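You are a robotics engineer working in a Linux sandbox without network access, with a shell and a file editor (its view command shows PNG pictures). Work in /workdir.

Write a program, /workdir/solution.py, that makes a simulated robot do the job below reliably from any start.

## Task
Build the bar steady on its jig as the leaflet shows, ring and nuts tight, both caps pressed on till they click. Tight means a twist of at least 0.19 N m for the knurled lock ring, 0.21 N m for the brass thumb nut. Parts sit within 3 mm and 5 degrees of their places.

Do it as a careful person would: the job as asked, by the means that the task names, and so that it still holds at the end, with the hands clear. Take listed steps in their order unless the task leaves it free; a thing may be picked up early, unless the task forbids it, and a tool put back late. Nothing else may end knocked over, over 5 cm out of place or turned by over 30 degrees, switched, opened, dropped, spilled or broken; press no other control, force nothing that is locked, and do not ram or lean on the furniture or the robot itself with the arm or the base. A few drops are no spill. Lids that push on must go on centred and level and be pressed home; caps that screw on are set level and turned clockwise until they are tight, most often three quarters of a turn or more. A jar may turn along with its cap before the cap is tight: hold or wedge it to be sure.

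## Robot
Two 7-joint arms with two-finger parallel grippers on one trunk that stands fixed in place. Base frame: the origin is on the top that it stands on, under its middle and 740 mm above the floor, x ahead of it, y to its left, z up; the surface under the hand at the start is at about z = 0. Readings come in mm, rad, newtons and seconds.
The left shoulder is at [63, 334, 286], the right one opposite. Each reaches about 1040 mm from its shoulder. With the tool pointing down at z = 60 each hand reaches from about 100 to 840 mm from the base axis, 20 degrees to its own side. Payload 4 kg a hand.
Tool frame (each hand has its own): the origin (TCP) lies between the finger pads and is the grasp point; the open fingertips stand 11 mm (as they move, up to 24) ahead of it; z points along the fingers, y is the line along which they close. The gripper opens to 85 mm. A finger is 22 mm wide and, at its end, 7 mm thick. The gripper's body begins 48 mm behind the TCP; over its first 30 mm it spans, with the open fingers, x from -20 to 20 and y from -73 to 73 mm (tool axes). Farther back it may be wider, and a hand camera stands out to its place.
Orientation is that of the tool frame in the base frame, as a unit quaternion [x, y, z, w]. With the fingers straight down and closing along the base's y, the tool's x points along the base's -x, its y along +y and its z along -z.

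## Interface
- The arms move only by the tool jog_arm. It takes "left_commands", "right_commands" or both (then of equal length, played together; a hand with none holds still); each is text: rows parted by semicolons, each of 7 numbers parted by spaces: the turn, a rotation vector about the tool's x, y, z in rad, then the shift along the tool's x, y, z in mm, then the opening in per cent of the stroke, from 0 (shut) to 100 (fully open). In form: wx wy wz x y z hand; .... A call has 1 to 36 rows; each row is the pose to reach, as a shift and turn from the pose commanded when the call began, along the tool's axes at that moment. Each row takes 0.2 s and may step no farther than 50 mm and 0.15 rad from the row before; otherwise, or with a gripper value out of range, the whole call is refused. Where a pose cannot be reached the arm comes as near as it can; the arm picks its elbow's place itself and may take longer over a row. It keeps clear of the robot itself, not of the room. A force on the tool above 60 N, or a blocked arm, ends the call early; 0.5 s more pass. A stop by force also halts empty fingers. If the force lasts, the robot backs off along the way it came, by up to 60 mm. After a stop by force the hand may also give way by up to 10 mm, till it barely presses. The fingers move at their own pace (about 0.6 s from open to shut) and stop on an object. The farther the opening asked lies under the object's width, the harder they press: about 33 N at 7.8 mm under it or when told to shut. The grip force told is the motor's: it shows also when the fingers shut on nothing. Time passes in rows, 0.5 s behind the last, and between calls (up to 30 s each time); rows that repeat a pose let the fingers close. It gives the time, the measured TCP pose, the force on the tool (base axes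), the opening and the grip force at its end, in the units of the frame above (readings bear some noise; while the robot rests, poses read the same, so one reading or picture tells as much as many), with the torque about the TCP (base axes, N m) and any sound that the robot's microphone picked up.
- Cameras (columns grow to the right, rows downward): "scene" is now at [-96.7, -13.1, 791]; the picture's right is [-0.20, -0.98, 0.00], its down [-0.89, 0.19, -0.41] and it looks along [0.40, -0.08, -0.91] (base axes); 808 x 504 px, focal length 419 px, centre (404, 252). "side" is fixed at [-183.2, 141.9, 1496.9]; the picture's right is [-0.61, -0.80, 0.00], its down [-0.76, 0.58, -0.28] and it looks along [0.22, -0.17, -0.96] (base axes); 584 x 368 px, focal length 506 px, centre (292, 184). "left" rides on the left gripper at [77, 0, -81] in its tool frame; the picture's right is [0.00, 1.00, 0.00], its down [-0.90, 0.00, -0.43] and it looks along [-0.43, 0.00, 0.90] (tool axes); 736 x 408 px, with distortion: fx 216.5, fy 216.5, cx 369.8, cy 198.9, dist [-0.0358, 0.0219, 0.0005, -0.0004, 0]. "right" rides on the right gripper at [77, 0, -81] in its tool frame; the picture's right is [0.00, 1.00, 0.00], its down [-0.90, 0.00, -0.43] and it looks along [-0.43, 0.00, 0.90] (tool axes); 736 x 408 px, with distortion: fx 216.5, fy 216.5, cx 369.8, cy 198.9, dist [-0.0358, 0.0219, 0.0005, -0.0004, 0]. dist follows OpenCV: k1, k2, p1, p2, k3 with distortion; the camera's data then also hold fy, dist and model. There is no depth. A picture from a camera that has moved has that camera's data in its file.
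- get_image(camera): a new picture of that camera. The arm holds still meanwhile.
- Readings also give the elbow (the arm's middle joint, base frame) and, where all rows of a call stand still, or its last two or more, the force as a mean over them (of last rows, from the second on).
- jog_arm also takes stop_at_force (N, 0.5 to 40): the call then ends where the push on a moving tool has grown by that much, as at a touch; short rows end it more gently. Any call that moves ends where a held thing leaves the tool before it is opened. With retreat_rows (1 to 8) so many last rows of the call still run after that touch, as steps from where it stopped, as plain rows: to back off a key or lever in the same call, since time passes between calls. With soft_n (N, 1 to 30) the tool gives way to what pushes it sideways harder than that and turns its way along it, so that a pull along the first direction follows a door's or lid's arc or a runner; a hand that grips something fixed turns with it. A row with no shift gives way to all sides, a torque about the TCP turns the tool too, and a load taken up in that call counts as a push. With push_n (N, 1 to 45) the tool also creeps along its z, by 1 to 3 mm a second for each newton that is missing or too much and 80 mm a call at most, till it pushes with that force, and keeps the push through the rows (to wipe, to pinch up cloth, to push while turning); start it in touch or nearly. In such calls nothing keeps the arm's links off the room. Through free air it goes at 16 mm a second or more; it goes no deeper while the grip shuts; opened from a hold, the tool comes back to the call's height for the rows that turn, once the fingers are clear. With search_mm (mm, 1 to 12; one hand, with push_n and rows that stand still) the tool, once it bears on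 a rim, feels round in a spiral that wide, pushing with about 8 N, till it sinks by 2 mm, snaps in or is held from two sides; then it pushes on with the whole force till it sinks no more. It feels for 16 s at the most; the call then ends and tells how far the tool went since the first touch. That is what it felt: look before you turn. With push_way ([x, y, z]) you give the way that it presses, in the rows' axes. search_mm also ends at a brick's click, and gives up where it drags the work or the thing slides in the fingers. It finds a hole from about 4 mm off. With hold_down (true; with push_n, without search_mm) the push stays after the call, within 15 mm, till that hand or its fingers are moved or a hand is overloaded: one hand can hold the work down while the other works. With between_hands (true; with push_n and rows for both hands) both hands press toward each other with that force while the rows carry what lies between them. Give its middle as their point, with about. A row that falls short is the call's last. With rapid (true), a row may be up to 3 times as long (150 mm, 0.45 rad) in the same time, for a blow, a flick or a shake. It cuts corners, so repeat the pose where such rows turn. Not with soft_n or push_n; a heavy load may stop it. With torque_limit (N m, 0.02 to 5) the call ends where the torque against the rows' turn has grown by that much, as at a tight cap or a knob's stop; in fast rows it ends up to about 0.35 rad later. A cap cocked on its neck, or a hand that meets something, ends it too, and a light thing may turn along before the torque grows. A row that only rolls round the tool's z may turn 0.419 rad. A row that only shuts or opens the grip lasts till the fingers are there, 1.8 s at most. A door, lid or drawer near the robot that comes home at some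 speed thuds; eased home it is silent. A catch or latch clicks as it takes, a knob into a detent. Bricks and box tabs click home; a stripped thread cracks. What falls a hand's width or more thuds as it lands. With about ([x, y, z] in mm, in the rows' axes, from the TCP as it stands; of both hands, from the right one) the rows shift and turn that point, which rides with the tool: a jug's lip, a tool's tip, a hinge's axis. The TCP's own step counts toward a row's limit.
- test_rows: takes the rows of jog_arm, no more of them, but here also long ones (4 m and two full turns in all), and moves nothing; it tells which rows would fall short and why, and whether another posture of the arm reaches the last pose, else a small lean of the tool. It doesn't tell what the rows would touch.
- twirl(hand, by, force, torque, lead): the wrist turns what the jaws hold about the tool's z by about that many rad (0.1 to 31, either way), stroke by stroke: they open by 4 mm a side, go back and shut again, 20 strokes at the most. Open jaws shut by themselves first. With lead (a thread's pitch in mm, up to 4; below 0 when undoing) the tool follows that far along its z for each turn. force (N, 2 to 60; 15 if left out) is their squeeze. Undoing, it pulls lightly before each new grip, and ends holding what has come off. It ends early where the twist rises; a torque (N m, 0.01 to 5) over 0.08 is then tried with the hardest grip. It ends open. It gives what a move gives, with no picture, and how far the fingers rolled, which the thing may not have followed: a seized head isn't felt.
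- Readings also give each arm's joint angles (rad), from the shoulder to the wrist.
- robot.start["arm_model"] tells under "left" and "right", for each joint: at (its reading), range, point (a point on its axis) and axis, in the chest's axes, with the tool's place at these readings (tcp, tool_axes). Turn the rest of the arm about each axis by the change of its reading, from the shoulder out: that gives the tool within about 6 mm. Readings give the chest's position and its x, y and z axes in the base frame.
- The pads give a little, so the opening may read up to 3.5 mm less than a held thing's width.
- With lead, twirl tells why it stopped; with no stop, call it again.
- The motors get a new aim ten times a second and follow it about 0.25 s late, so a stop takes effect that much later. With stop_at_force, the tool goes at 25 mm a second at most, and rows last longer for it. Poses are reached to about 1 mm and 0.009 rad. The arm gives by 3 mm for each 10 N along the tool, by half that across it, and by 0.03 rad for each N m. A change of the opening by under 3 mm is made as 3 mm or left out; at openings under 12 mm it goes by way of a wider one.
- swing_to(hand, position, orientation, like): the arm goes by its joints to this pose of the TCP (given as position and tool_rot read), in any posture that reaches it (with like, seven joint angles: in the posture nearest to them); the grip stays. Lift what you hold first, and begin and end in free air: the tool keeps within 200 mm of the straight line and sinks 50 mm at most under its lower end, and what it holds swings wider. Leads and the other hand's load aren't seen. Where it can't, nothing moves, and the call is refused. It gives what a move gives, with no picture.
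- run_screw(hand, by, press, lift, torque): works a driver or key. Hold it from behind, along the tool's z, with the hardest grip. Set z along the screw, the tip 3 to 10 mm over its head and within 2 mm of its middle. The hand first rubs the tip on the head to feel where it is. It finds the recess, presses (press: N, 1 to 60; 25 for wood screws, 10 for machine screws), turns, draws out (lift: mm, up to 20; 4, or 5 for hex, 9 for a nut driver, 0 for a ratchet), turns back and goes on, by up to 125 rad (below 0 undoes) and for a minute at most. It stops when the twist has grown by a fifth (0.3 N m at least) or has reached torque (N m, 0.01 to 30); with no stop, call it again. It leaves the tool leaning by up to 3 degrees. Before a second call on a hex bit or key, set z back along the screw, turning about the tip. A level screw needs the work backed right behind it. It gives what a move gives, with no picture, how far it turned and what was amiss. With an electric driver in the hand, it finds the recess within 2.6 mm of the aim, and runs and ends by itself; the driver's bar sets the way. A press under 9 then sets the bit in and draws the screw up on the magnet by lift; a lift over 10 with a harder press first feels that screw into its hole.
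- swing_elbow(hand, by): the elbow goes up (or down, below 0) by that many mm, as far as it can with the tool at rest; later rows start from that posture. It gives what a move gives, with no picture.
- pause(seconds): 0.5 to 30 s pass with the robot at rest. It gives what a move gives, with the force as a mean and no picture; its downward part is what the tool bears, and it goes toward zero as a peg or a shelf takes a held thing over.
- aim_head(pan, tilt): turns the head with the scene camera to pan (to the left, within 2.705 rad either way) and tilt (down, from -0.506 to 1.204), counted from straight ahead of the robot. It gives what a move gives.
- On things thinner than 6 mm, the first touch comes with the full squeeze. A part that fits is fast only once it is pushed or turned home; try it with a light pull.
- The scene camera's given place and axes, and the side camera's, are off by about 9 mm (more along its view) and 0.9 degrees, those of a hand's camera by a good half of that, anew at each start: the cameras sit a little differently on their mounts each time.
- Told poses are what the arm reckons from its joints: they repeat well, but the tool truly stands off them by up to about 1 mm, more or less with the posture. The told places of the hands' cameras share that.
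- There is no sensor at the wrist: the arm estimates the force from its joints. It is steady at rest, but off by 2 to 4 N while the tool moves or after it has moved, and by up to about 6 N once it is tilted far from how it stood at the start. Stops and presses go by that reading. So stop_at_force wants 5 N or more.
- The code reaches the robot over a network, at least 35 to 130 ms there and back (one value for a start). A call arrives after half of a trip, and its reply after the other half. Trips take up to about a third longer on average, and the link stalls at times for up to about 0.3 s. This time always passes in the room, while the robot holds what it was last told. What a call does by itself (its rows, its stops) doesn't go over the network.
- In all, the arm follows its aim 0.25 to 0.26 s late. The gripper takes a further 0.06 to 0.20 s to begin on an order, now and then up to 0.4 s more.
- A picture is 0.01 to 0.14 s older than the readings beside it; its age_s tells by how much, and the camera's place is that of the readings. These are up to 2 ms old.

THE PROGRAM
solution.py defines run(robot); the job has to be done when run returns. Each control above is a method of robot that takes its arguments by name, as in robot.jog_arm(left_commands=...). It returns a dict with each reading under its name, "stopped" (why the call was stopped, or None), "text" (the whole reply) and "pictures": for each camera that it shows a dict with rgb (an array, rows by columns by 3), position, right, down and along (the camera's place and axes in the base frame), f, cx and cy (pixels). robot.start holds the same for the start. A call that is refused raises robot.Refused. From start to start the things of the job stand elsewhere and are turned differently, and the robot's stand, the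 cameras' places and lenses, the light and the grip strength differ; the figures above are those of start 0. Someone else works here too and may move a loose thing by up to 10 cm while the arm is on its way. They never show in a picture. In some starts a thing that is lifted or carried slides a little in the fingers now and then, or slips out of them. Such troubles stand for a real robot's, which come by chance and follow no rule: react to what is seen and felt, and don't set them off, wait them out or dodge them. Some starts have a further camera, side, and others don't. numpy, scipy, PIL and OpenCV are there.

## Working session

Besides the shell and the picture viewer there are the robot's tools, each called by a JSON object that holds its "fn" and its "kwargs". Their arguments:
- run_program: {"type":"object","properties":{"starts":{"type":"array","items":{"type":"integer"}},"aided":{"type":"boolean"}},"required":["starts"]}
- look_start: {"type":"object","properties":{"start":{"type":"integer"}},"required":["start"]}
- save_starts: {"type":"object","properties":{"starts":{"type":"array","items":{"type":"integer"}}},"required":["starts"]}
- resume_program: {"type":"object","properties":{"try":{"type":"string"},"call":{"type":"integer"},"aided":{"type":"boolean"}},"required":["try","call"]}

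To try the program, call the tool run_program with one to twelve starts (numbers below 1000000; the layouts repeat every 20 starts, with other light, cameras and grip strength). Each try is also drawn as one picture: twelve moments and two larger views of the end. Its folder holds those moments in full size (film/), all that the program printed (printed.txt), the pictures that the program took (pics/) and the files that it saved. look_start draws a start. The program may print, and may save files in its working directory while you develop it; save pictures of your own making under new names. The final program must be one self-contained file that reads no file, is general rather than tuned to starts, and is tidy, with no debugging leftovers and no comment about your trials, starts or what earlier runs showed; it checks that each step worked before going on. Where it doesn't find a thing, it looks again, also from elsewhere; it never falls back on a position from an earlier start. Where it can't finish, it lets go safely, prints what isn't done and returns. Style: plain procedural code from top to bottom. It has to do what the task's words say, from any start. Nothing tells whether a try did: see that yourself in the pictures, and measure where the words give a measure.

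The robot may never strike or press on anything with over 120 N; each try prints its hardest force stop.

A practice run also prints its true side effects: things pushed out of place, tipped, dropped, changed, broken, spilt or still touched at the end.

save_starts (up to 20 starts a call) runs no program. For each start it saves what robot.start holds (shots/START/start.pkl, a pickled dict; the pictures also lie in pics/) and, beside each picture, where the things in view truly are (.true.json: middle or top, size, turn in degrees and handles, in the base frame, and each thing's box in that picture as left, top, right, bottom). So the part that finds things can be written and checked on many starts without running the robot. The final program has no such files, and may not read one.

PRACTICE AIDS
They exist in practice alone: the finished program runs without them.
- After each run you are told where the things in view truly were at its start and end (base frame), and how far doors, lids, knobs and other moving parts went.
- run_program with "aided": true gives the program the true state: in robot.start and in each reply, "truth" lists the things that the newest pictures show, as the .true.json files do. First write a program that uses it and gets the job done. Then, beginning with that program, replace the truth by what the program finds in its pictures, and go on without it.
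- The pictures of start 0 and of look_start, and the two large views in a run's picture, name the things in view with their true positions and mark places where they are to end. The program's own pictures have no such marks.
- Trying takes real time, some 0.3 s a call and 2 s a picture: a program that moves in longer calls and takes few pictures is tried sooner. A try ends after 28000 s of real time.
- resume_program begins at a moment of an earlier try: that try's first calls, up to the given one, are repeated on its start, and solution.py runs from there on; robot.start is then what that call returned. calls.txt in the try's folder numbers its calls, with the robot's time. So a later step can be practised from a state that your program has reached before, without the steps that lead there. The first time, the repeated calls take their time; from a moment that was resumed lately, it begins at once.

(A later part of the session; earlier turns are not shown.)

View /workdir/tmp/c.png

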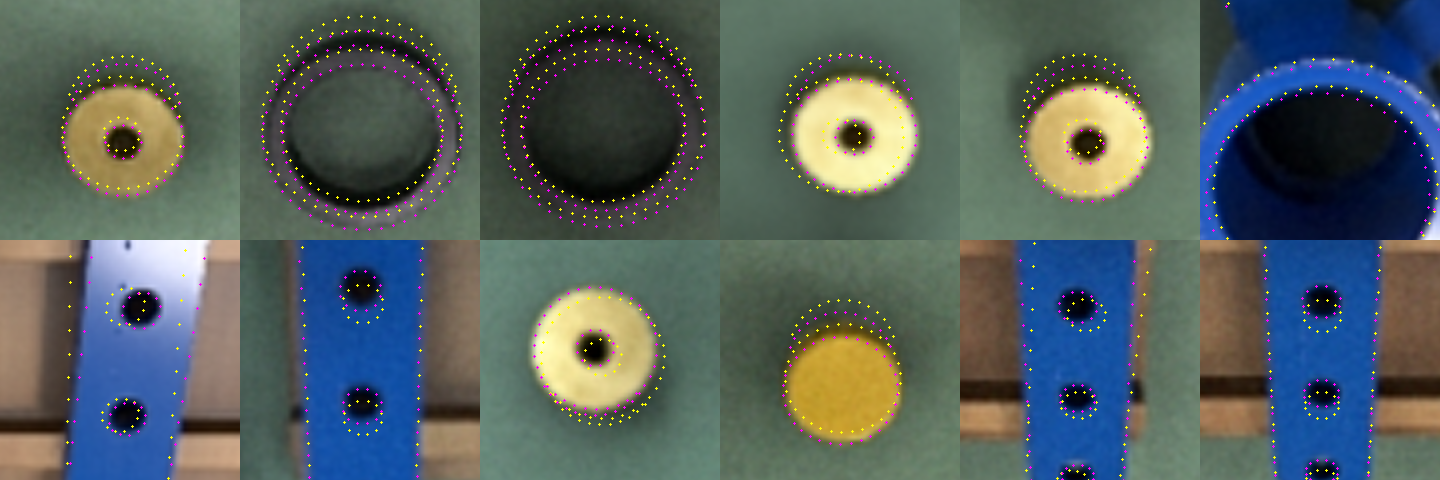

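```bash
cd /workdir && wc -l src/*.py dev/*.py && cat src/p0_head.py src/p1_cam.py
```

```text
   83 src/p0_head.py
  262 src/p1_cam.py
  244 src/p2_arm.py
  125 src/p3_parts.py
   96 src/p5_look.py
  130 dev/base.py
   37 dev/c3.py
   93 dev/cal1.py
   20 dev/e10.py
   29 dev/e11.py
   13 dev/e12.py
   38 dev/e13.py
   35 dev/e14.py
   22 dev/e15.py
   32 dev/e2.py
   24 dev/e3.py
   21 dev/e4.py
   34 dev/e5.py
   26 dev/e6.py
   22 dev/e7.py
   32 dev/e8.py
   32 dev/e9.py
   34 dev/lib.py
   43 dev/m_data.py
   21 dev/mont.py
   42 dev/rec.py
   10 dev/short.py
   55 dev/t_det.py
   26 dev/t_jig.py
   41 dev/t_plan.py
   51 dev/vis.py
 1773 total
"""Builds the bar steady on its jig. Lengths are in mm, headings in degrees, joint angles in rad."""
from types import SimpleNamespace

import cv2
import numpy as np
from scipy import ndimage
from scipy.optimize import least_squares
from scipy.spatial.transform import Rotation

HANDS = ("left", "right")
UP = np.array([0.0, 0.0, 1.0])
REST_HIGH = 15.0
BACK, PLAY = 90.0, 22.0
STROKE, UPPER_ARM, FOREARM, WRIST = 85.3, 420.8, 314.4, 309.5
JOINT_MARGINS = np.array([[0.05, 0.05, 0.05, 0.3, 0.05, 0.05, 0.12], [0.05, 0.05, 0.05, 0.06, 0.05, 0.05, 0.12]])

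# The jig in its own frame: the origin is under the post, x leads away from the red triangle.
PLATE_X, PLATE_Y, PLATE_TOP = (-116.5, 95.7), (-118.5, 118.5), 12.0
ARM_HEADINGS = (0, 120, 240)
STUD, PILLAR, NIPPLE = np.array([70.0, 0.0, 0.0]), np.array([70.0, 81.0, 0.0]), np.array([-50.0, 0.0, 0.0])
BENCH_X, BENCH_Y, BESIDE_HIGH = (-380.0, 420.0), (-620.0, 620.0), 300.0
LEAFLET_HALF, LEAFLET_HIGH, LEAFLET_DEEP, LEAFLET_LEAN = 210.0, 265.0, 193.0, np.radians(27.0)

job = SimpleNamespace()


class Trouble(Exception):
    """A step that did not work out."""


# ---------------------------------------------------------------- frames

def about_z(degrees):
    """Rotation matrices about the vertical, for one angle or an array of them."""
    angle = np.radians(degrees)
    c, s, zero = np.cos(angle), np.sin(angle), np.zeros(np.shape(angle))
    return np.stack([c, -s, zero, s, c, zero, zero, zero, zero + 1], -1).reshape(np.shape(angle) + (3, 3))


def about(vector):
    return Rotation.from_rotvec(vector).as_matrix()


def pointing_down(heading, tilt=0.0):
    """Tool axes with the camera toward `heading` and the fingertips leaning toward it by `tilt`."""
    return about_z(heading) @ about(np.multiply.outer(np.radians(tilt), [0, -1, 0])) @ np.diag([1.0, -1.0, -1.0])


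def heading_of(axes):
    return np.degrees(np.arctan2(axes[..., 0, 1], -axes[..., 1, 1]))


def wrapped(degrees, period=360.0):
    return (degrees + period / 2) % period - period / 2


def from_frame(pose, points):
    """Points given in the frame of a pose (x, y, z, heading), in the frame around it."""
    return np.asarray(points, float) @ about_z(pose[3]).T + pose[:3]


def into_frame(pose, points):
    return (np.asarray(points, float) - pose[:3]) @ about_z(pose[3])


def on_pose(pose, inner):
    """The pose `inner`, given in the frame of `pose`, in the frame around it."""
    return np.array([*from_frame(pose, inner[:3]), pose[3] + inner[3]])


def grid(*ranges):
    return np.stack(np.meshgrid(*ranges, indexing="ij"), -1).reshape(-1, len(ranges)).astype(float)


def ring_points(radius, z, count=12, x=0.0, y=0.0):
    angle = np.linspace(0, 2 * np.pi, count, endpoint=False)
    return np.column_stack([x + radius * np.cos(angle), y + radius * np.sin(angle), np.full(count, float(z))])


def three_times(points):
    return np.vstack([np.atleast_2d(points) @ about_z(heading).T for heading in ARM_HEADINGS])


# ---------------------------------------------------------------- pictures

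def view_of(picture, fix=None):
    """A picture with its camera; `fix` corrects the camera's turn, place and focal length."""
    axes = Rotation.from_matrix(np.column_stack([picture["right"], picture["down"], picture["along"]])).as_matrix()
    view = SimpleNamespace(rgb=np.asarray(picture["rgb"], np.float32), told_axes=axes, told_f=picture["f"],
                           told_place=np.array(picture["position"], float), layers={},
                           centre=np.array([picture["cx"], picture["cy"]]) - 0.5, dist=picture.get("dist"))
    view.free = np.ones(view.rgb.shape[:2], bool)
    view.free[:2] = view.free[-2:] = view.free[:, :2] = view.free[:, -2:] = False
    return with_fix(view, np.zeros(7) if fix is None else fix)


def with_fix(view, fix):
    return SimpleNamespace(**{**vars(view), "axes": view.told_axes @ about(fix[:3]), "f": view.told_f * (1 + fix[6]),
                              "place": view.told_place + view.told_axes @ fix[3:6]})


def project(view, points):
    ray = (points - view.place) @ view.axes
    flat = ray[..., :2] / np.maximum(ray[..., 2:], 1e-3)
    if view.dist is not None:
        k1, k2, p1, p2, k3 = view.dist
        x, y = np.clip(flat[..., 0], -3, 3), np.clip(flat[..., 1], -3, 3)
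        r2 = x * x + y * y
        gain = 1 + r2 * (k1 + r2 * (k2 + r2 * k3))
        flat = np.stack([x * gain + 2 * p1 * x * y + p2 * (r2 + 2 * x * x),
                         y * gain + p1 * (r2 + 2 * y * y) + 2 * p2 * x * y], -1)
    return flat * view.f + view.centre


def pixels_of(view, points):
    """Row and column indices of points; those outside the picture land on its masked border."""
    pixel = np.clip(project(view, points) + 0.5, 0, np.array(view.free.shape[::-1]) - 1).astype(int)
    return pixel[..., 1], pixel[..., 0]


def outside_of(view, clouds):
    """The pixels that lie outside the outline of each cloud of points."""
    free = view.free.astype(np.uint8)
    for cloud in clouds:
        ahead = cloud[(cloud - view.place) @ view.axes[:, 2] > 5]
        if len(ahead) > 2:
            cv2.fillConvexPoly(free, cv2.convexHull(np.round(project(view, ahead)).astype(np.int32)), 0)
    return free.astype(bool)


def without(view, clouds):
    return SimpleNamespace(**{**vars(view), "free": outside_of(view, clouds)})


def as_clouds(balls):
    ways = grid([-1, 0, 1], [-1, 0, 1], [-1, 0, 1])
    return balls[:, None, :3] + balls[:, None, 3:] * ways / np.maximum(np.linalg.norm(ways, axis=1, keepdims=True), 1)


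def ramp(value, low, high):
    return np.clip((value - low) / (high - low), 0, 1)


def add_plain_layers(view):
    """Layers that need no white balance: what is green, and dark dots on a light ground."""
    red, green, blue = np.moveaxis(view.rgb + 4, 2, 0)
    light = (red + green + blue) / 3
    view.layers["green"] = ramp(1 - (red + blue) / 2 / green, 0.05, 0.13)
    view.layers["not green"] = 1 - view.layers["green"]
    dots = ramp(1 - light / cv2.morphologyEx(light, cv2.MORPH_CLOSE, np.ones((21, 21))), 0.1, 0.5)
    view.layers["dot"] = cv2.dilate(dots, np.ones((3, 3)))
    view.layers["blank"] = (1 - dots) * view.layers["not green"]


def add_colour_layers(view, bench):
    """Layers for the parts' colours, balanced on the colour that the bench has in this picture."""
    red, green, blue = np.moveaxis((view.rgb + 3) / (bench + 3) * np.float32([0.81, 1, 0.855]), 2, 0)
    layers = view.layers
    white, neutral = ramp(green, 1.6, 1.9), ramp(np.maximum(red, blue) / green, 1.3, 1.15) * ramp(blue / red, 0.7, 0.85)
    layers["bench"] = ramp(np.maximum(red, blue) / green, 0.98, 0.91)
    layers["dark"] = ramp(green, 0.85, 0.6)
    layers["red"] = ramp(red / green, 1.2, 1.45) * ramp(red, 0.35, 0.55)
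    layers["blue"] = ramp(blue / green, 1.1, 1.35)
    layers["paint"] = np.maximum(layers["blue"], 0.9 * white)
    layers["yellow"] = ramp(blue / green, 0.6, 0.48) * (1 - layers["red"])
    layers["brass"] = np.maximum(ramp(blue / red, 0.9, 0.76) * (1 - layers["red"]) * ramp(green, 0.55, 0.8), white)
    layers["nipple"] = 0.6 + 0.4 * cv2.dilate(layers["brass"], np.ones((5, 5)))
    layers["black"] = neutral * layers["dark"] * np.maximum(1 - layers["bench"], layers["dot"])
    layers["steel"] = neutral * ramp(green, 0.4, 0.6) * (1 - layers["bench"])
    layers["bench"] *= 1 - 0.5 * layers["black"]
    for name in ("bench", "red", "blue", "dot"):
        layers["not " + name] = 1 - layers[name]


def likeness(view, stencil, poses):
    """For each pose, how well the picture shows each (layer, points) of the stencil: the geometric mean."""
    score, live = np.ones(len(poses)), np.arange(len(poses))
    for layer, points in stencil:
        pixel = pixels_of(view, points @ np.swapaxes(about_z(poses[live, 3]), 1, 2) + poses[live, None, :3])
        seen = view.free[pixel]
        score[live] *= (view.layers[layer][pixel] * seen).sum(1) / np.maximum(seen.sum(1), 0.6 * len(points))
        live = np.flatnonzero(score > 0.02)
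    return np.where(score > 0.02, score, 0) ** (1 / len(stencil))


def best_pose(view, stencil, poses, step, turn_step):
    """The best of some coarse poses, polished on finer grids, and its likeness."""
    scores = likeness(view, stencil, poses)
    for _ in range(2):
        step, turn_step = step / 2.5, turn_step / 2.5
        around = grid(np.arange(-2, 3) * step, np.arange(-2, 3) * step, [0], np.unique(np.arange(-2, 3) * turn_step))
        poses = (poses[np.argsort(-scores)[:4], None] + around).reshape(-1, 4)
        scores = likeness(view, stencil, poses)
    return poses[scores.argmax()], scores.max()


# ---------------------------------------------------------------- fitting outlines to edges
# An outline has one row for each edge point: x, y, the outward normal, and the height at which
# the edge shows when it faces away from the camera and toward it (nan: it does not show).

def arc(radius, z_far, z_near, x=0.0, y=0.0, first=0.0, last=360.0):
    count = int(np.clip(radius * np.radians(last - first) / 2.5, 12 * (last - first) / 360, 48))
    angle = np.radians(first + (np.arange(count) + 0.5) * (last - first) / count)
    c, s = np.cos(angle), np.sin(angle)
    return np.column_stack([x + radius * c, y + radius * s, c, s, np.full(count, z_far), np.full(count, z_near)])


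def side(start, end, z_far, z_near, count):
    """A straight edge, with the outside on its right."""
    start, way = np.array(start, float), np.subtract(end, start)
    normal = np.array([way[1], -way[0]]) / np.linalg.norm(way)
    along = (np.arange(count)[:, None] + 0.5) / count
    return np.column_stack([start + along * way, np.tile([*normal, z_far, z_near], (count, 1))])


def turned(outline, heading):
    flat = about_z(heading)[:2, :2].T
    return np.column_stack([outline[:, :2] @ flat, outline[:, 2:4] @ flat, outline[:, 4:]])


def find_edges(view, outline, turn, shift, reach):
    """For the visible points of an outline: the point, the edge's normal and place in the picture, its strength."""
    eye = (view.place - shift) @ turn
    facing = ((eye[:2] - outline[:, :2]) * outline[:, 2:4]).sum(1) > 0
    points = np.column_stack([outline[:, :2], np.where(facing, outline[:, 5], outline[:, 4])])
    tangents = np.column_stack([-outline[:, 3], outline[:, 2], np.zeros(len(outline))])
    shown = np.isfinite(points[:, 2])
    shown[shown] = view.free[pixels_of(view, points[shown] @ turn.T + shift)]
    points, tangents = points[shown], tangents[shown]
    if not len(points):
        return points, points[:, :2], points[:, :2], points[:, 0]
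    pixel = project(view, points @ turn.T + shift)
    along = project(view, (points + 0.1 * tangents) @ turn.T + shift) - pixel
    normals = along[:, ::-1] * [-1, 1] / np.linalg.norm(along, axis=1, keepdims=True)
    steps = np.arange(-reach - 1.5, reach + 1.6, 0.25)
    spots = (pixel[:, None] + steps[:, None] * normals[:, None]).astype(np.float32)
    profile = cv2.remap(view.rgb, spots[..., 0], spots[..., 1], cv2.INTER_CUBIC, borderMode=cv2.BORDER_REPLICATE)
    slope = 4 * np.linalg.norm(ndimage.gaussian_filter1d(profile, 2.0, axis=1, order=1), axis=2)[:, 5:-5]
    steps = steps[6:-6]
    before, here, after = slope[:, :-2], slope[:, 1:-1], slope[:, 2:]
    peaks = np.sqrt(here) * ((here >= before) & (here > after)) * (1 - 0.5 * (steps / reach) ** 2)
    pick = np.arange(len(points)), peaks.argmax(1)
    offset = steps[pick[1]] + 0.125 * (before - after)[pick] / np.minimum((before - 2 * here + after)[pick], -1e-6)
    return points, normals, pixel + offset[:, None] * normals, here[pick] * (peaks[pick] > 0)


def fit_outline(outline, placings, guess, spread, reaches):
    """Adjusts values so that the outline lies on the edges. `placings(values)` lists (view, turn, shift).

    Returns the values and the share of the visible outline that an edge bears out.
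    """
    guess, spread = np.array(guess, float), np.array(spread, float)
    values, share = guess.copy(), 0.0
    for reach in reaches:
        edges = [find_edges(view, outline, turn, shift, reach) for view, turn, shift in placings(values)]
        sure = ramp(np.concatenate([edge[3] for edge in edges]), 4, 14)
        if len(sure) < 8:
            return values, 0.0

        def misfit(trial):
            return np.concatenate([((project(view, points @ turn.T + shift) - found) * normals).sum(1)
                                   for (view, turn, shift), (points, normals, found, _) in zip(placings(trial), edges)])

        miss = misfit(values)
        slopes = np.column_stack([(misfit(values + step) - miss) * 1e3 for step in np.diag(spread) * 1e-3])
        change = np.zeros(len(values))
        for _ in range(6):
            weight = sure / (1 + ((miss + slopes @ change) / (0.1 + 0.2 * reach)) ** 2)
            change = -np.linalg.solve(slopes.T @ (weight[:, None] * slopes) + np.eye(len(values)),
                                      slopes.T @ (weight * miss) + (values - guess) / spread)
        values = values + change * spread
        share = np.mean((np.abs(miss + slopes @ change) < 0.8) * (sure > 0))
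    return values, share


def fit_pose(view, outline, pose, spread=(10, 10, 1e-3, 5), reaches=(5, 3, 2, 1.5)):
    return fit_outline(outline, lambda trial: [(view, about_z(trial[3]), trial[:3])], pose, spread, reaches)


# ---------------------------------------------------------------- the jig and the leaflet

SCREWS = grid([-105.8, 84.8], [-107.8, 107.8], [PLATE_TOP])
PINS = three_times([[48.0, 18.4, PLATE_TOP], [48.0, -18.4, PLATE_TOP]])
THICK_PINS = grid([25.0], [-43.3, 43.3], [PLATE_TOP])


def jig_outline():
    corners = [(PLATE_X[i], PLATE_Y[j]) for i, j in ((0, 0), (1, 0), (1, 1), (0, 1))]
    edges = [side(corners[k - 1], corners[k], PLATE_TOP, np.nan, 30) for k in range(4)]
    for places, radius, high in ((SCREWS, 5.7, 2.6), (PINS, 3.7, 5.8), (THICK_PINS, 4.7, 7.2),
                                 (three_times(PILLAR), 8.7, 9.6)):
        edges += [arc(radius, PLATE_TOP + high, PLATE_TOP, x, y) for x, y, _ in places]
    return np.vstack(edges)


def find_jig(view, near=None):
    """The jig's pose in a picture, looked for all over or near a pose, and how well it fits."""
    inside = np.vstack([grid([-105, 85], [-70, -25, 25, 55], [PLATE_TOP]), grid([-70, -30, 20, 50], [-107, 107], [PLATE_TOP])])
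    outside = np.vstack([grid([-130, 109], [-90, -30, 30, 90], [5]), grid([-95, -40, 20, 75], [-132, 132], [5])])
    dots = np.vstack([SCREWS, PINS, THICK_PINS, three_times(PILLAR) + PLATE_TOP * UP]) + 3 * UP
    if near is None:
        poses = grid(np.arange(-100, 750, 12), np.arange(-700, 700, 12), [0], [0])
        poses = poses[likeness(view, [("not green", ring_points(80, PLATE_TOP))], poses) > 0.8]
        poses = (poses[:, None] + grid([0], [0], [0], np.arange(-84, 90, 6))).reshape(-1, 4)
    else:
        poses = near + grid(np.arange(-36, 37, 12), np.arange(-36, 37, 12), [0], [-4, 0, 4])
    if not len(poses):
        return None, 0.0
    poses = poses[np.argsort(-likeness(view, [("blank", inside), ("green", outside)], poses))[:60]]
    poses = (poses[:, None] + grid([-4, 0, 4], [-4, 0, 4], [0], [-2, 0, 2])).reshape(-1, 4)
    pose, score = best_pose(view, [("blank", inside), ("green", outside), ("dot", dots)], poses, 4, 2)
    return fit_pose(view, jig_outline(), pose, (10, 10, 8, 3))[0], score


def fit_camera(views, poses):
    """The fix of a hand's camera that makes its views of the jig agree, the jig's pose, and the fit's share."""
    def placings(values):
        return [(with_fix(view, values[:7]), about_z(values[10]), values[7:10]) for view in views]

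    def misfit(values):
        misses = [project(fixed, SCREWS @ turn.T + shift) - project(view, from_frame(pose, SCREWS))
                  for (fixed, turn, shift), view, pose in zip(placings(values), views, poses)]
        return np.concatenate([np.ravel(misses), (values - guess) / spread])

    guess = np.array([*np.zeros(7), *np.mean(poses, 0) * [1, 1, 0, 1]])
    spread = np.array([0.012, 0.012, 0.012, 6, 6, 6, 0.004, 20, 20, 0.2, 3])
    values = least_squares(misfit, guess, x_scale=spread).x
    values, share = fit_outline(jig_outline(), placings, values, spread, (3, 2, 1.5, 1.5))
    return values[:7], values[7:], share


def find_leaflet(view, jig):
    """The pose of the middle of the leaflet's foot in the jig's frame, and how well it fits."""
    def on_face(y, z):
        return np.column_stack([grid(y, z)[:, 1] * np.tan(LEAFLET_LEAN), grid(y, z)])

    paper = [on_face(np.linspace(-200, 200, 11), [8]), on_face([-203, 203], [8, 25, 45, 70])]
    bench = [grid([-8], np.linspace(-200, 200, 11), [0]), on_face([-217, 217], [4, 15, 30, 45])]
    stencil = [("not green", points) for points in paper] + [("green", points) for points in bench]
    poses = grid(np.arange(100, 340, 8), np.arange(-300, 301, 10), [0], np.arange(-30, 31, 3))
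    poses = np.column_stack([from_frame(jig, poses[:, :3]), poses[:, 3] + jig[3]])
    pose, score = best_pose(view, stencil, poses, 8, 3)
    return np.array([*into_frame(jig, pose[:3])[:2], 0.0, pose[3] - jig[3]]), score
```

```bash
cd /workdir && cat src/p2_arm.py
```

```text
# ---------------------------------------------------------------- what takes up room
# Bodies are sets of balls, one row each: x, y, z, radius.

def chain(start, end, radius, count):
    places = np.moveaxis(np.linspace(np.asarray(start, float), np.asarray(end, float), count), 0, -2)
    return np.concatenate([places, np.full(places.shape[:-1] + (1,), float(radius))], -1)


def balls_at(pose, balls):
    return np.column_stack([from_frame(pose, balls[:, :3]), balls[:, 3]])


MAST = np.vstack([[0, 0, 0, 54], chain((0, 0, 40), (0, 0, 90), 30, 3), chain((60, 0, 97), (-82, 0, 97), 28, 9),
                  chain((0, 0, 100), (-150, 0, 700), 28, 24), chain((-130, -60, 790), (-130, 60, 790), 95, 3)])


def fingertip(width):
    """How far the fingertips stand ahead of the tool's origin at an opening."""
    return np.sqrt(57.15 ** 2 - (width / 2 - 5.5) ** 2) - 32.75


def hand_balls(width):
    tip, half = fingertip(width), width / 2
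    finger = np.array([(5, half + 3, tip - 6, 7), (-5, half + 3, tip - 6, 7), (0, half + 5, tip - 26, 13),
                       (0, 0.6 * half + 22, tip - 52, 17), (0, 0.46 * half + 34, -62, 20), (60, 25, -160, 28)])
    body = [(0, 0, -70, 28), (0, 0, -105, 45), (83, 0, -93, 24), (52, 0, -95, 22), (-50, 0, -98, 24),
            (0, 0, -160, 48), (0, 0, -215, 46), (0, 0, -262, 46)]
    return np.vstack([finger, finger * [1, -1, 1, 1], body])


def forward(hand, joints):
    """For rows of joint angles: a point on each joint's axis, these axes, and the tool's place and axes."""
    arm = job.arms[hand]
    turn, shift, points, axes = np.eye(3), np.zeros((len(joints), 3)), [], []
    for k in range(7):
        points.append(turn @ arm.points[k] + shift)
        axes.append(turn @ arm.axes[k] + 0 * shift)
        turn = about(axes[k] * (joints[:, k:k + 1] - arm.at[k])) @ turn
        shift = points[k] - turn @ arm.points[k]
    return np.stack(points, 1), np.stack(axes, 1), turn @ arm.tcp + shift, turn @ arm.tool_axes


def inverse(hand, places, tool_axes):
    """Elbow-up joint angles for rows of tool poses, and which of them are within reach."""
    arm = job.arms[hand]
    wrist = places - WRIST * tool_axes[:, :, 2] - [*arm.points[0, :2], arm.points[1, 2]]
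    span = np.clip(np.linalg.norm(wrist, axis=1), 150, UPPER_ARM + FOREARM - 2)
    bearing = np.degrees(np.arctan2(wrist[:, 1], wrist[:, 0]))
    joints = np.zeros((len(places), 7))
    joints[:, 0] = arm.axes[0, 2] * np.radians(bearing)
    joints[:, 1] = (np.arctan2(np.hypot(wrist[:, 0], wrist[:, 1]), wrist[:, 2])
                    - np.arccos((UPPER_ARM ** 2 + span ** 2 - FOREARM ** 2) / (2 * UPPER_ARM * span)))
    joints[:, 3] = np.arccos((span ** 2 - UPPER_ARM ** 2 - FOREARM ** 2) / (2 * UPPER_ARM * FOREARM))
    joints[:, 5] = np.maximum(np.pi - joints[:, 1] - joints[:, 3], 0.6)
    joints[:, 6] = arm.axes[0, 2] * np.radians(wrapped(heading_of(tool_axes) - bearing))
    for _ in range(12):
        points, axes, place, turn = forward(hand, joints)
        miss = np.hstack([(places - place) / 300, Rotation.from_matrix(tool_axes @ np.swapaxes(turn, 1, 2)).as_rotvec()])
        slopes = np.concatenate([np.cross(axes, place[:, None] - points) / 300, axes], 2)
        slopes[:, 2] = 0
        step = np.linalg.solve(slopes @ np.swapaxes(slopes, 1, 2) + 1e-3 * np.eye(7), slopes @ miss[:, :, None])[..., 0]
        joints = wrapped(joints + np.clip(step, -0.5, 0.5), 2 * np.pi)
    within = (joints > arm.range[:, 0] + JOINT_MARGINS[0]) & (joints < arm.range[:, 1] - JOINT_MARGINS[1])
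    return joints, within.all(1) & (np.abs(miss).max(1) < 0.005)


def arm_balls(hand, joints, tool_balls):
    """For rows of joint angles: the balls of the base and the upper arm, of the forearm, and of the hand."""
    points, _, place, axes = forward(hand, joints)
    shoulder, elbow, wrist = points[:, 1], points[:, 3], points[:, 5]
    column = job.arms[hand].points[0] * [1, 1, 0] + 0 * shoulder
    upper = [chain(column, column + 240 * UP, 50, 7), chain(shoulder, elbow, 58, 9)]
    on_tool = tool_balls[:, :3] @ np.swapaxes(axes, 1, 2) + place[:, None]
    return (np.concatenate(upper, 1), chain(elbow, wrist, 56, 7),
            np.concatenate([on_tool, np.tile(tool_balls[:, 3:], (len(joints), 1, 1))], 2))


def arm_now(hand):
    return np.concatenate(arm_balls(hand, joints_now(hand)[None], hand_balls(width_now(hand))), 1)[0]


def room_gap(balls):
    """How far balls are from the jig's plate, the leaflet, the wall and what stands beside the bench."""
    x, y, z = np.moveaxis(into_frame(job.jig, balls[..., :3]), -1, 0)
    over = [np.maximum(PLATE_X[0] - x, x - PLATE_X[1]), np.abs(y) - PLATE_Y[1], z - PLATE_TOP]
    plate = np.linalg.norm(np.maximum(over, 0), axis=0)
    beside = np.maximum(BENCH_Y[1] - np.abs(y), z - BESIDE_HIGH)
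    wall = BENCH_X[1] - x
    x, y, z = np.moveaxis(into_frame(job.leaflet, np.stack([x, y, z], -1)), -1, 0)
    over = [z * np.sin(LEAFLET_LEAN) - x * np.cos(LEAFLET_LEAN), x - LEAFLET_DEEP, np.abs(y) - LEAFLET_HALF, z - LEAFLET_HIGH]
    leaflet = np.linalg.norm(np.maximum(over, 0), axis=0) - 8
    return np.min([plate, beside, wall - 10, leaflet], 0) - balls[..., 3]


def gap_between(balls, others):
    """For each row of balls, the least gap to a set of other balls, or to the same row of them."""
    apart = (balls[..., :3] ** 2).sum(-1)[..., None] + (others[..., :3] ** 2).sum(-1)[..., None, :]
    apart -= 2 * balls[..., :3] @ np.swapaxes(others[..., :3], -1, -2)
    return (np.sqrt(np.maximum(apart, 0)) - balls[..., 3:] - others[..., None, :, 3]).min((-1, -2))


def clearance(hand, joints, tool_balls, things):
    """For rows of joint angles, how far the arm and the balls on its tool stay from all else, the other arm being parked."""
    upper, fore, tool = arm_balls(hand, joints, tool_balls)
    moving = np.concatenate([upper[:, 11:], fore, tool], 1)
    robot = np.vstack([MAST, job.idle[other(hand)]])
    bulky = tool[:, tool_balls[:, 2] < -40]
    return np.min([gap_between(moving, robot), gap_between(tool, upper[:, :12]), gap_between(tool, things),
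                   room_gap(moving).min(1), (bulky[..., 2] - bulky[..., 3]).min(1)], 0)


# ---------------------------------------------------------------- moving

def other(hand):
    return HANDS[hand == "left"]


def joints_now(hand):
    return np.array(job.now[hand + "_joint angles"], float)


def place_now(hand):
    return np.array(job.now[hand + "_position"], float)


def axes_now(hand):
    return Rotation.from_quat(job.now[hand + "_tool_rot"]).as_matrix()


def width_now(hand):
    return float(np.clip(job.now[hand + "_width"], 0, STROKE))


def noted(reply):
    """Keeps a reply's readings and sounds."""
    job.now = reply
    job.sounds += str(reply.get("heard", ""))
    return reply


def rows_to(hand, place, axes, step, rest):
    """Rows that lead straight from the tool's present pose to another."""
    shift = axes_now(hand).T @ (place - place_now(hand))
    turn = Rotation.from_matrix(axes_now(hand).T @ axes).as_rotvec()
    count = int(np.clip(np.ceil(max(np.linalg.norm(shift) / step, np.linalg.norm(turn) / 0.14)), 1, 36 - rest))
    shares = np.minimum(np.arange(1, count + rest + 1) / count, 1)
    return [[*(share * turn), *(share * shift)] for share in shares]


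def as_commands(hand, rows):
    opening = 100 * job.opening[hand] / STROKE
    return {hand + "_commands": ";".join(" ".join(f"{value:.4f}" for value in (*row, opening)) for row in rows)}


def jog(hand, rows, **extras):
    return noted(job.robot.jog_arm(**as_commands(hand, rows), **extras))


def move(hand, place, axes, step=35, rest=0, **extras):
    return jog(hand, rows_to(hand, place, axes, step, rest), **extras)


def can_move(hand, place, axes):
    reply = job.robot.test_rows(**as_commands(hand, rows_to(hand, place, axes, 35, 0)))
    return "fall short" not in reply["text"]


def set_opening(hand, opening):
    job.opening[hand] = min(opening, STROKE)
    return jog(hand, [[0] * 6])


def round_base(hand, bearings, radius, height):
    return job.arms[hand].points[0] * [1, 1, 0] + radius * about_z(bearings)[:, :, 0] + height * UP


def by_ways(hand, ends):
    """Postures to pass through: first above and behind both ends, then near them and all round the arm's base."""
    _, _, places, axes = forward(hand, ends)
    offsets = [lift * UP - back * axes[:, :, 2] for lift, back in ((60, 0), (130, 0), (60, 80), (220, 0))]
    above, ok = inverse(hand, np.vstack([places + offset for offset in offsets]), np.tile(axes, (len(offsets), 1, 1)))
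    bearings, radii, heights = job.chance.uniform([-170, 170, 200], [170, 480, 480], (300, 3)).T
    around = inverse(hand, round_base(hand, bearings, radii[:, None], heights[:, None]), pointing_down(bearings))[0]
    around[:, 6] = job.chance.normal(ends[:, 6].mean(), np.linspace(0.3, 3, 300))
    near = np.tile(ends, (150, 1)) + job.chance.normal(0, [0.4, 0.25, 0, 0.35, 0.4, 0.4, 0.5], (300, 7))
    mixed = np.clip(np.stack([around, near], 1).reshape(-1, 7), *(job.arms[hand].range.T + JOINT_MARGINS * [[1], [-1]]))
    return np.vstack([above[ok], mixed])


def route(start, goal, postures, is_clear):
    """Postures that lead from start to goal: a tree grows from each toward the same postures until they meet."""
    trees = [[start]], [[goal]]
    for posture in [goal, *postures]:
        arrived = []
        for tree in trees:
            path = min(tree, key=lambda path: np.linalg.norm((path[-1] - posture) * [2, 2, 1, 2, 1, 1, 0.5]))
            for share in (1, 0.5, 0.2):
                step = path[-1] + share * (posture - path[-1])
                if is_clear(path[-1], step):
                    tree.append(path + [step])
                    arrived += tree[-1:] * (share == 1)
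                    break
        if len(arrived) == 2:
            way, short = arrived[0] + arrived[1][-2::-1], []
            while len(way) > 1:
                way = way[next(k for k in range(len(way) - 1, 0, -1) if k == 1 or is_clear(way[0], way[k])):]
                short.append(way[0])
            return short
    raise Trouble("there is no free way for the arm")


def swing(hand, place, axes):
    """Takes the tool to a pose through free air, by way of other postures where something is in between."""
    tool_balls, things = np.vstack([hand_balls(width_now(hand)), job.load[hand]]), things_balls()
    goal, refused = inverse(hand, place[None], axes[None])[0][0], []

    def is_clear(start, end):
        joints = np.linspace(start, end, int(np.abs(end - start).max() / 0.04) + 2)
        places = forward(hand, joints)[2]
        return (not any(np.abs(np.array([start, end]) - leg).max() < 0.1 for leg in refused)
                and np.linalg.norm(places - np.linspace(places[0], places[-1], len(places)), axis=1).max() < 170
                and places[:, 2].min() > max(min(places[0, 2], places[-1, 2]) - 25, lowest)
                and clearance(hand, joints, tool_balls, things).min() > margin)

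    while len(refused) < 4:
        ends = np.array([joints_now(hand), goal])
        margin = min(25, clearance(hand, ends, tool_balls, things).min() - 3)
        lowest = min(150, place_now(hand)[2], place[2]) - 15
        postures = by_ways(hand, ends)
        way = route(*ends, postures[clearance(hand, postures, tool_balls, things) > margin + 5], is_clear)
        _, _, places, turns = forward(hand, np.array(way))
        places[-1], turns[-1] = place, axes
        try:
            for joints, to_place, to_axes in zip(way, places, turns):
                reply = noted(job.robot.swing_to(hand=hand, position=to_place.tolist(), like=joints.tolist(),
                                                 orientation=Rotation.from_matrix(to_axes).as_quat().tolist()))
                if reply["stopped"]:
                    raise Trouble(f"the {hand} arm was stopped on its way: {reply['stopped']}")
            return
        except job.robot.Refused:
            refused.append([joints_now(hand), joints])
    raise Trouble(f"the {hand} arm does not take the way")
```

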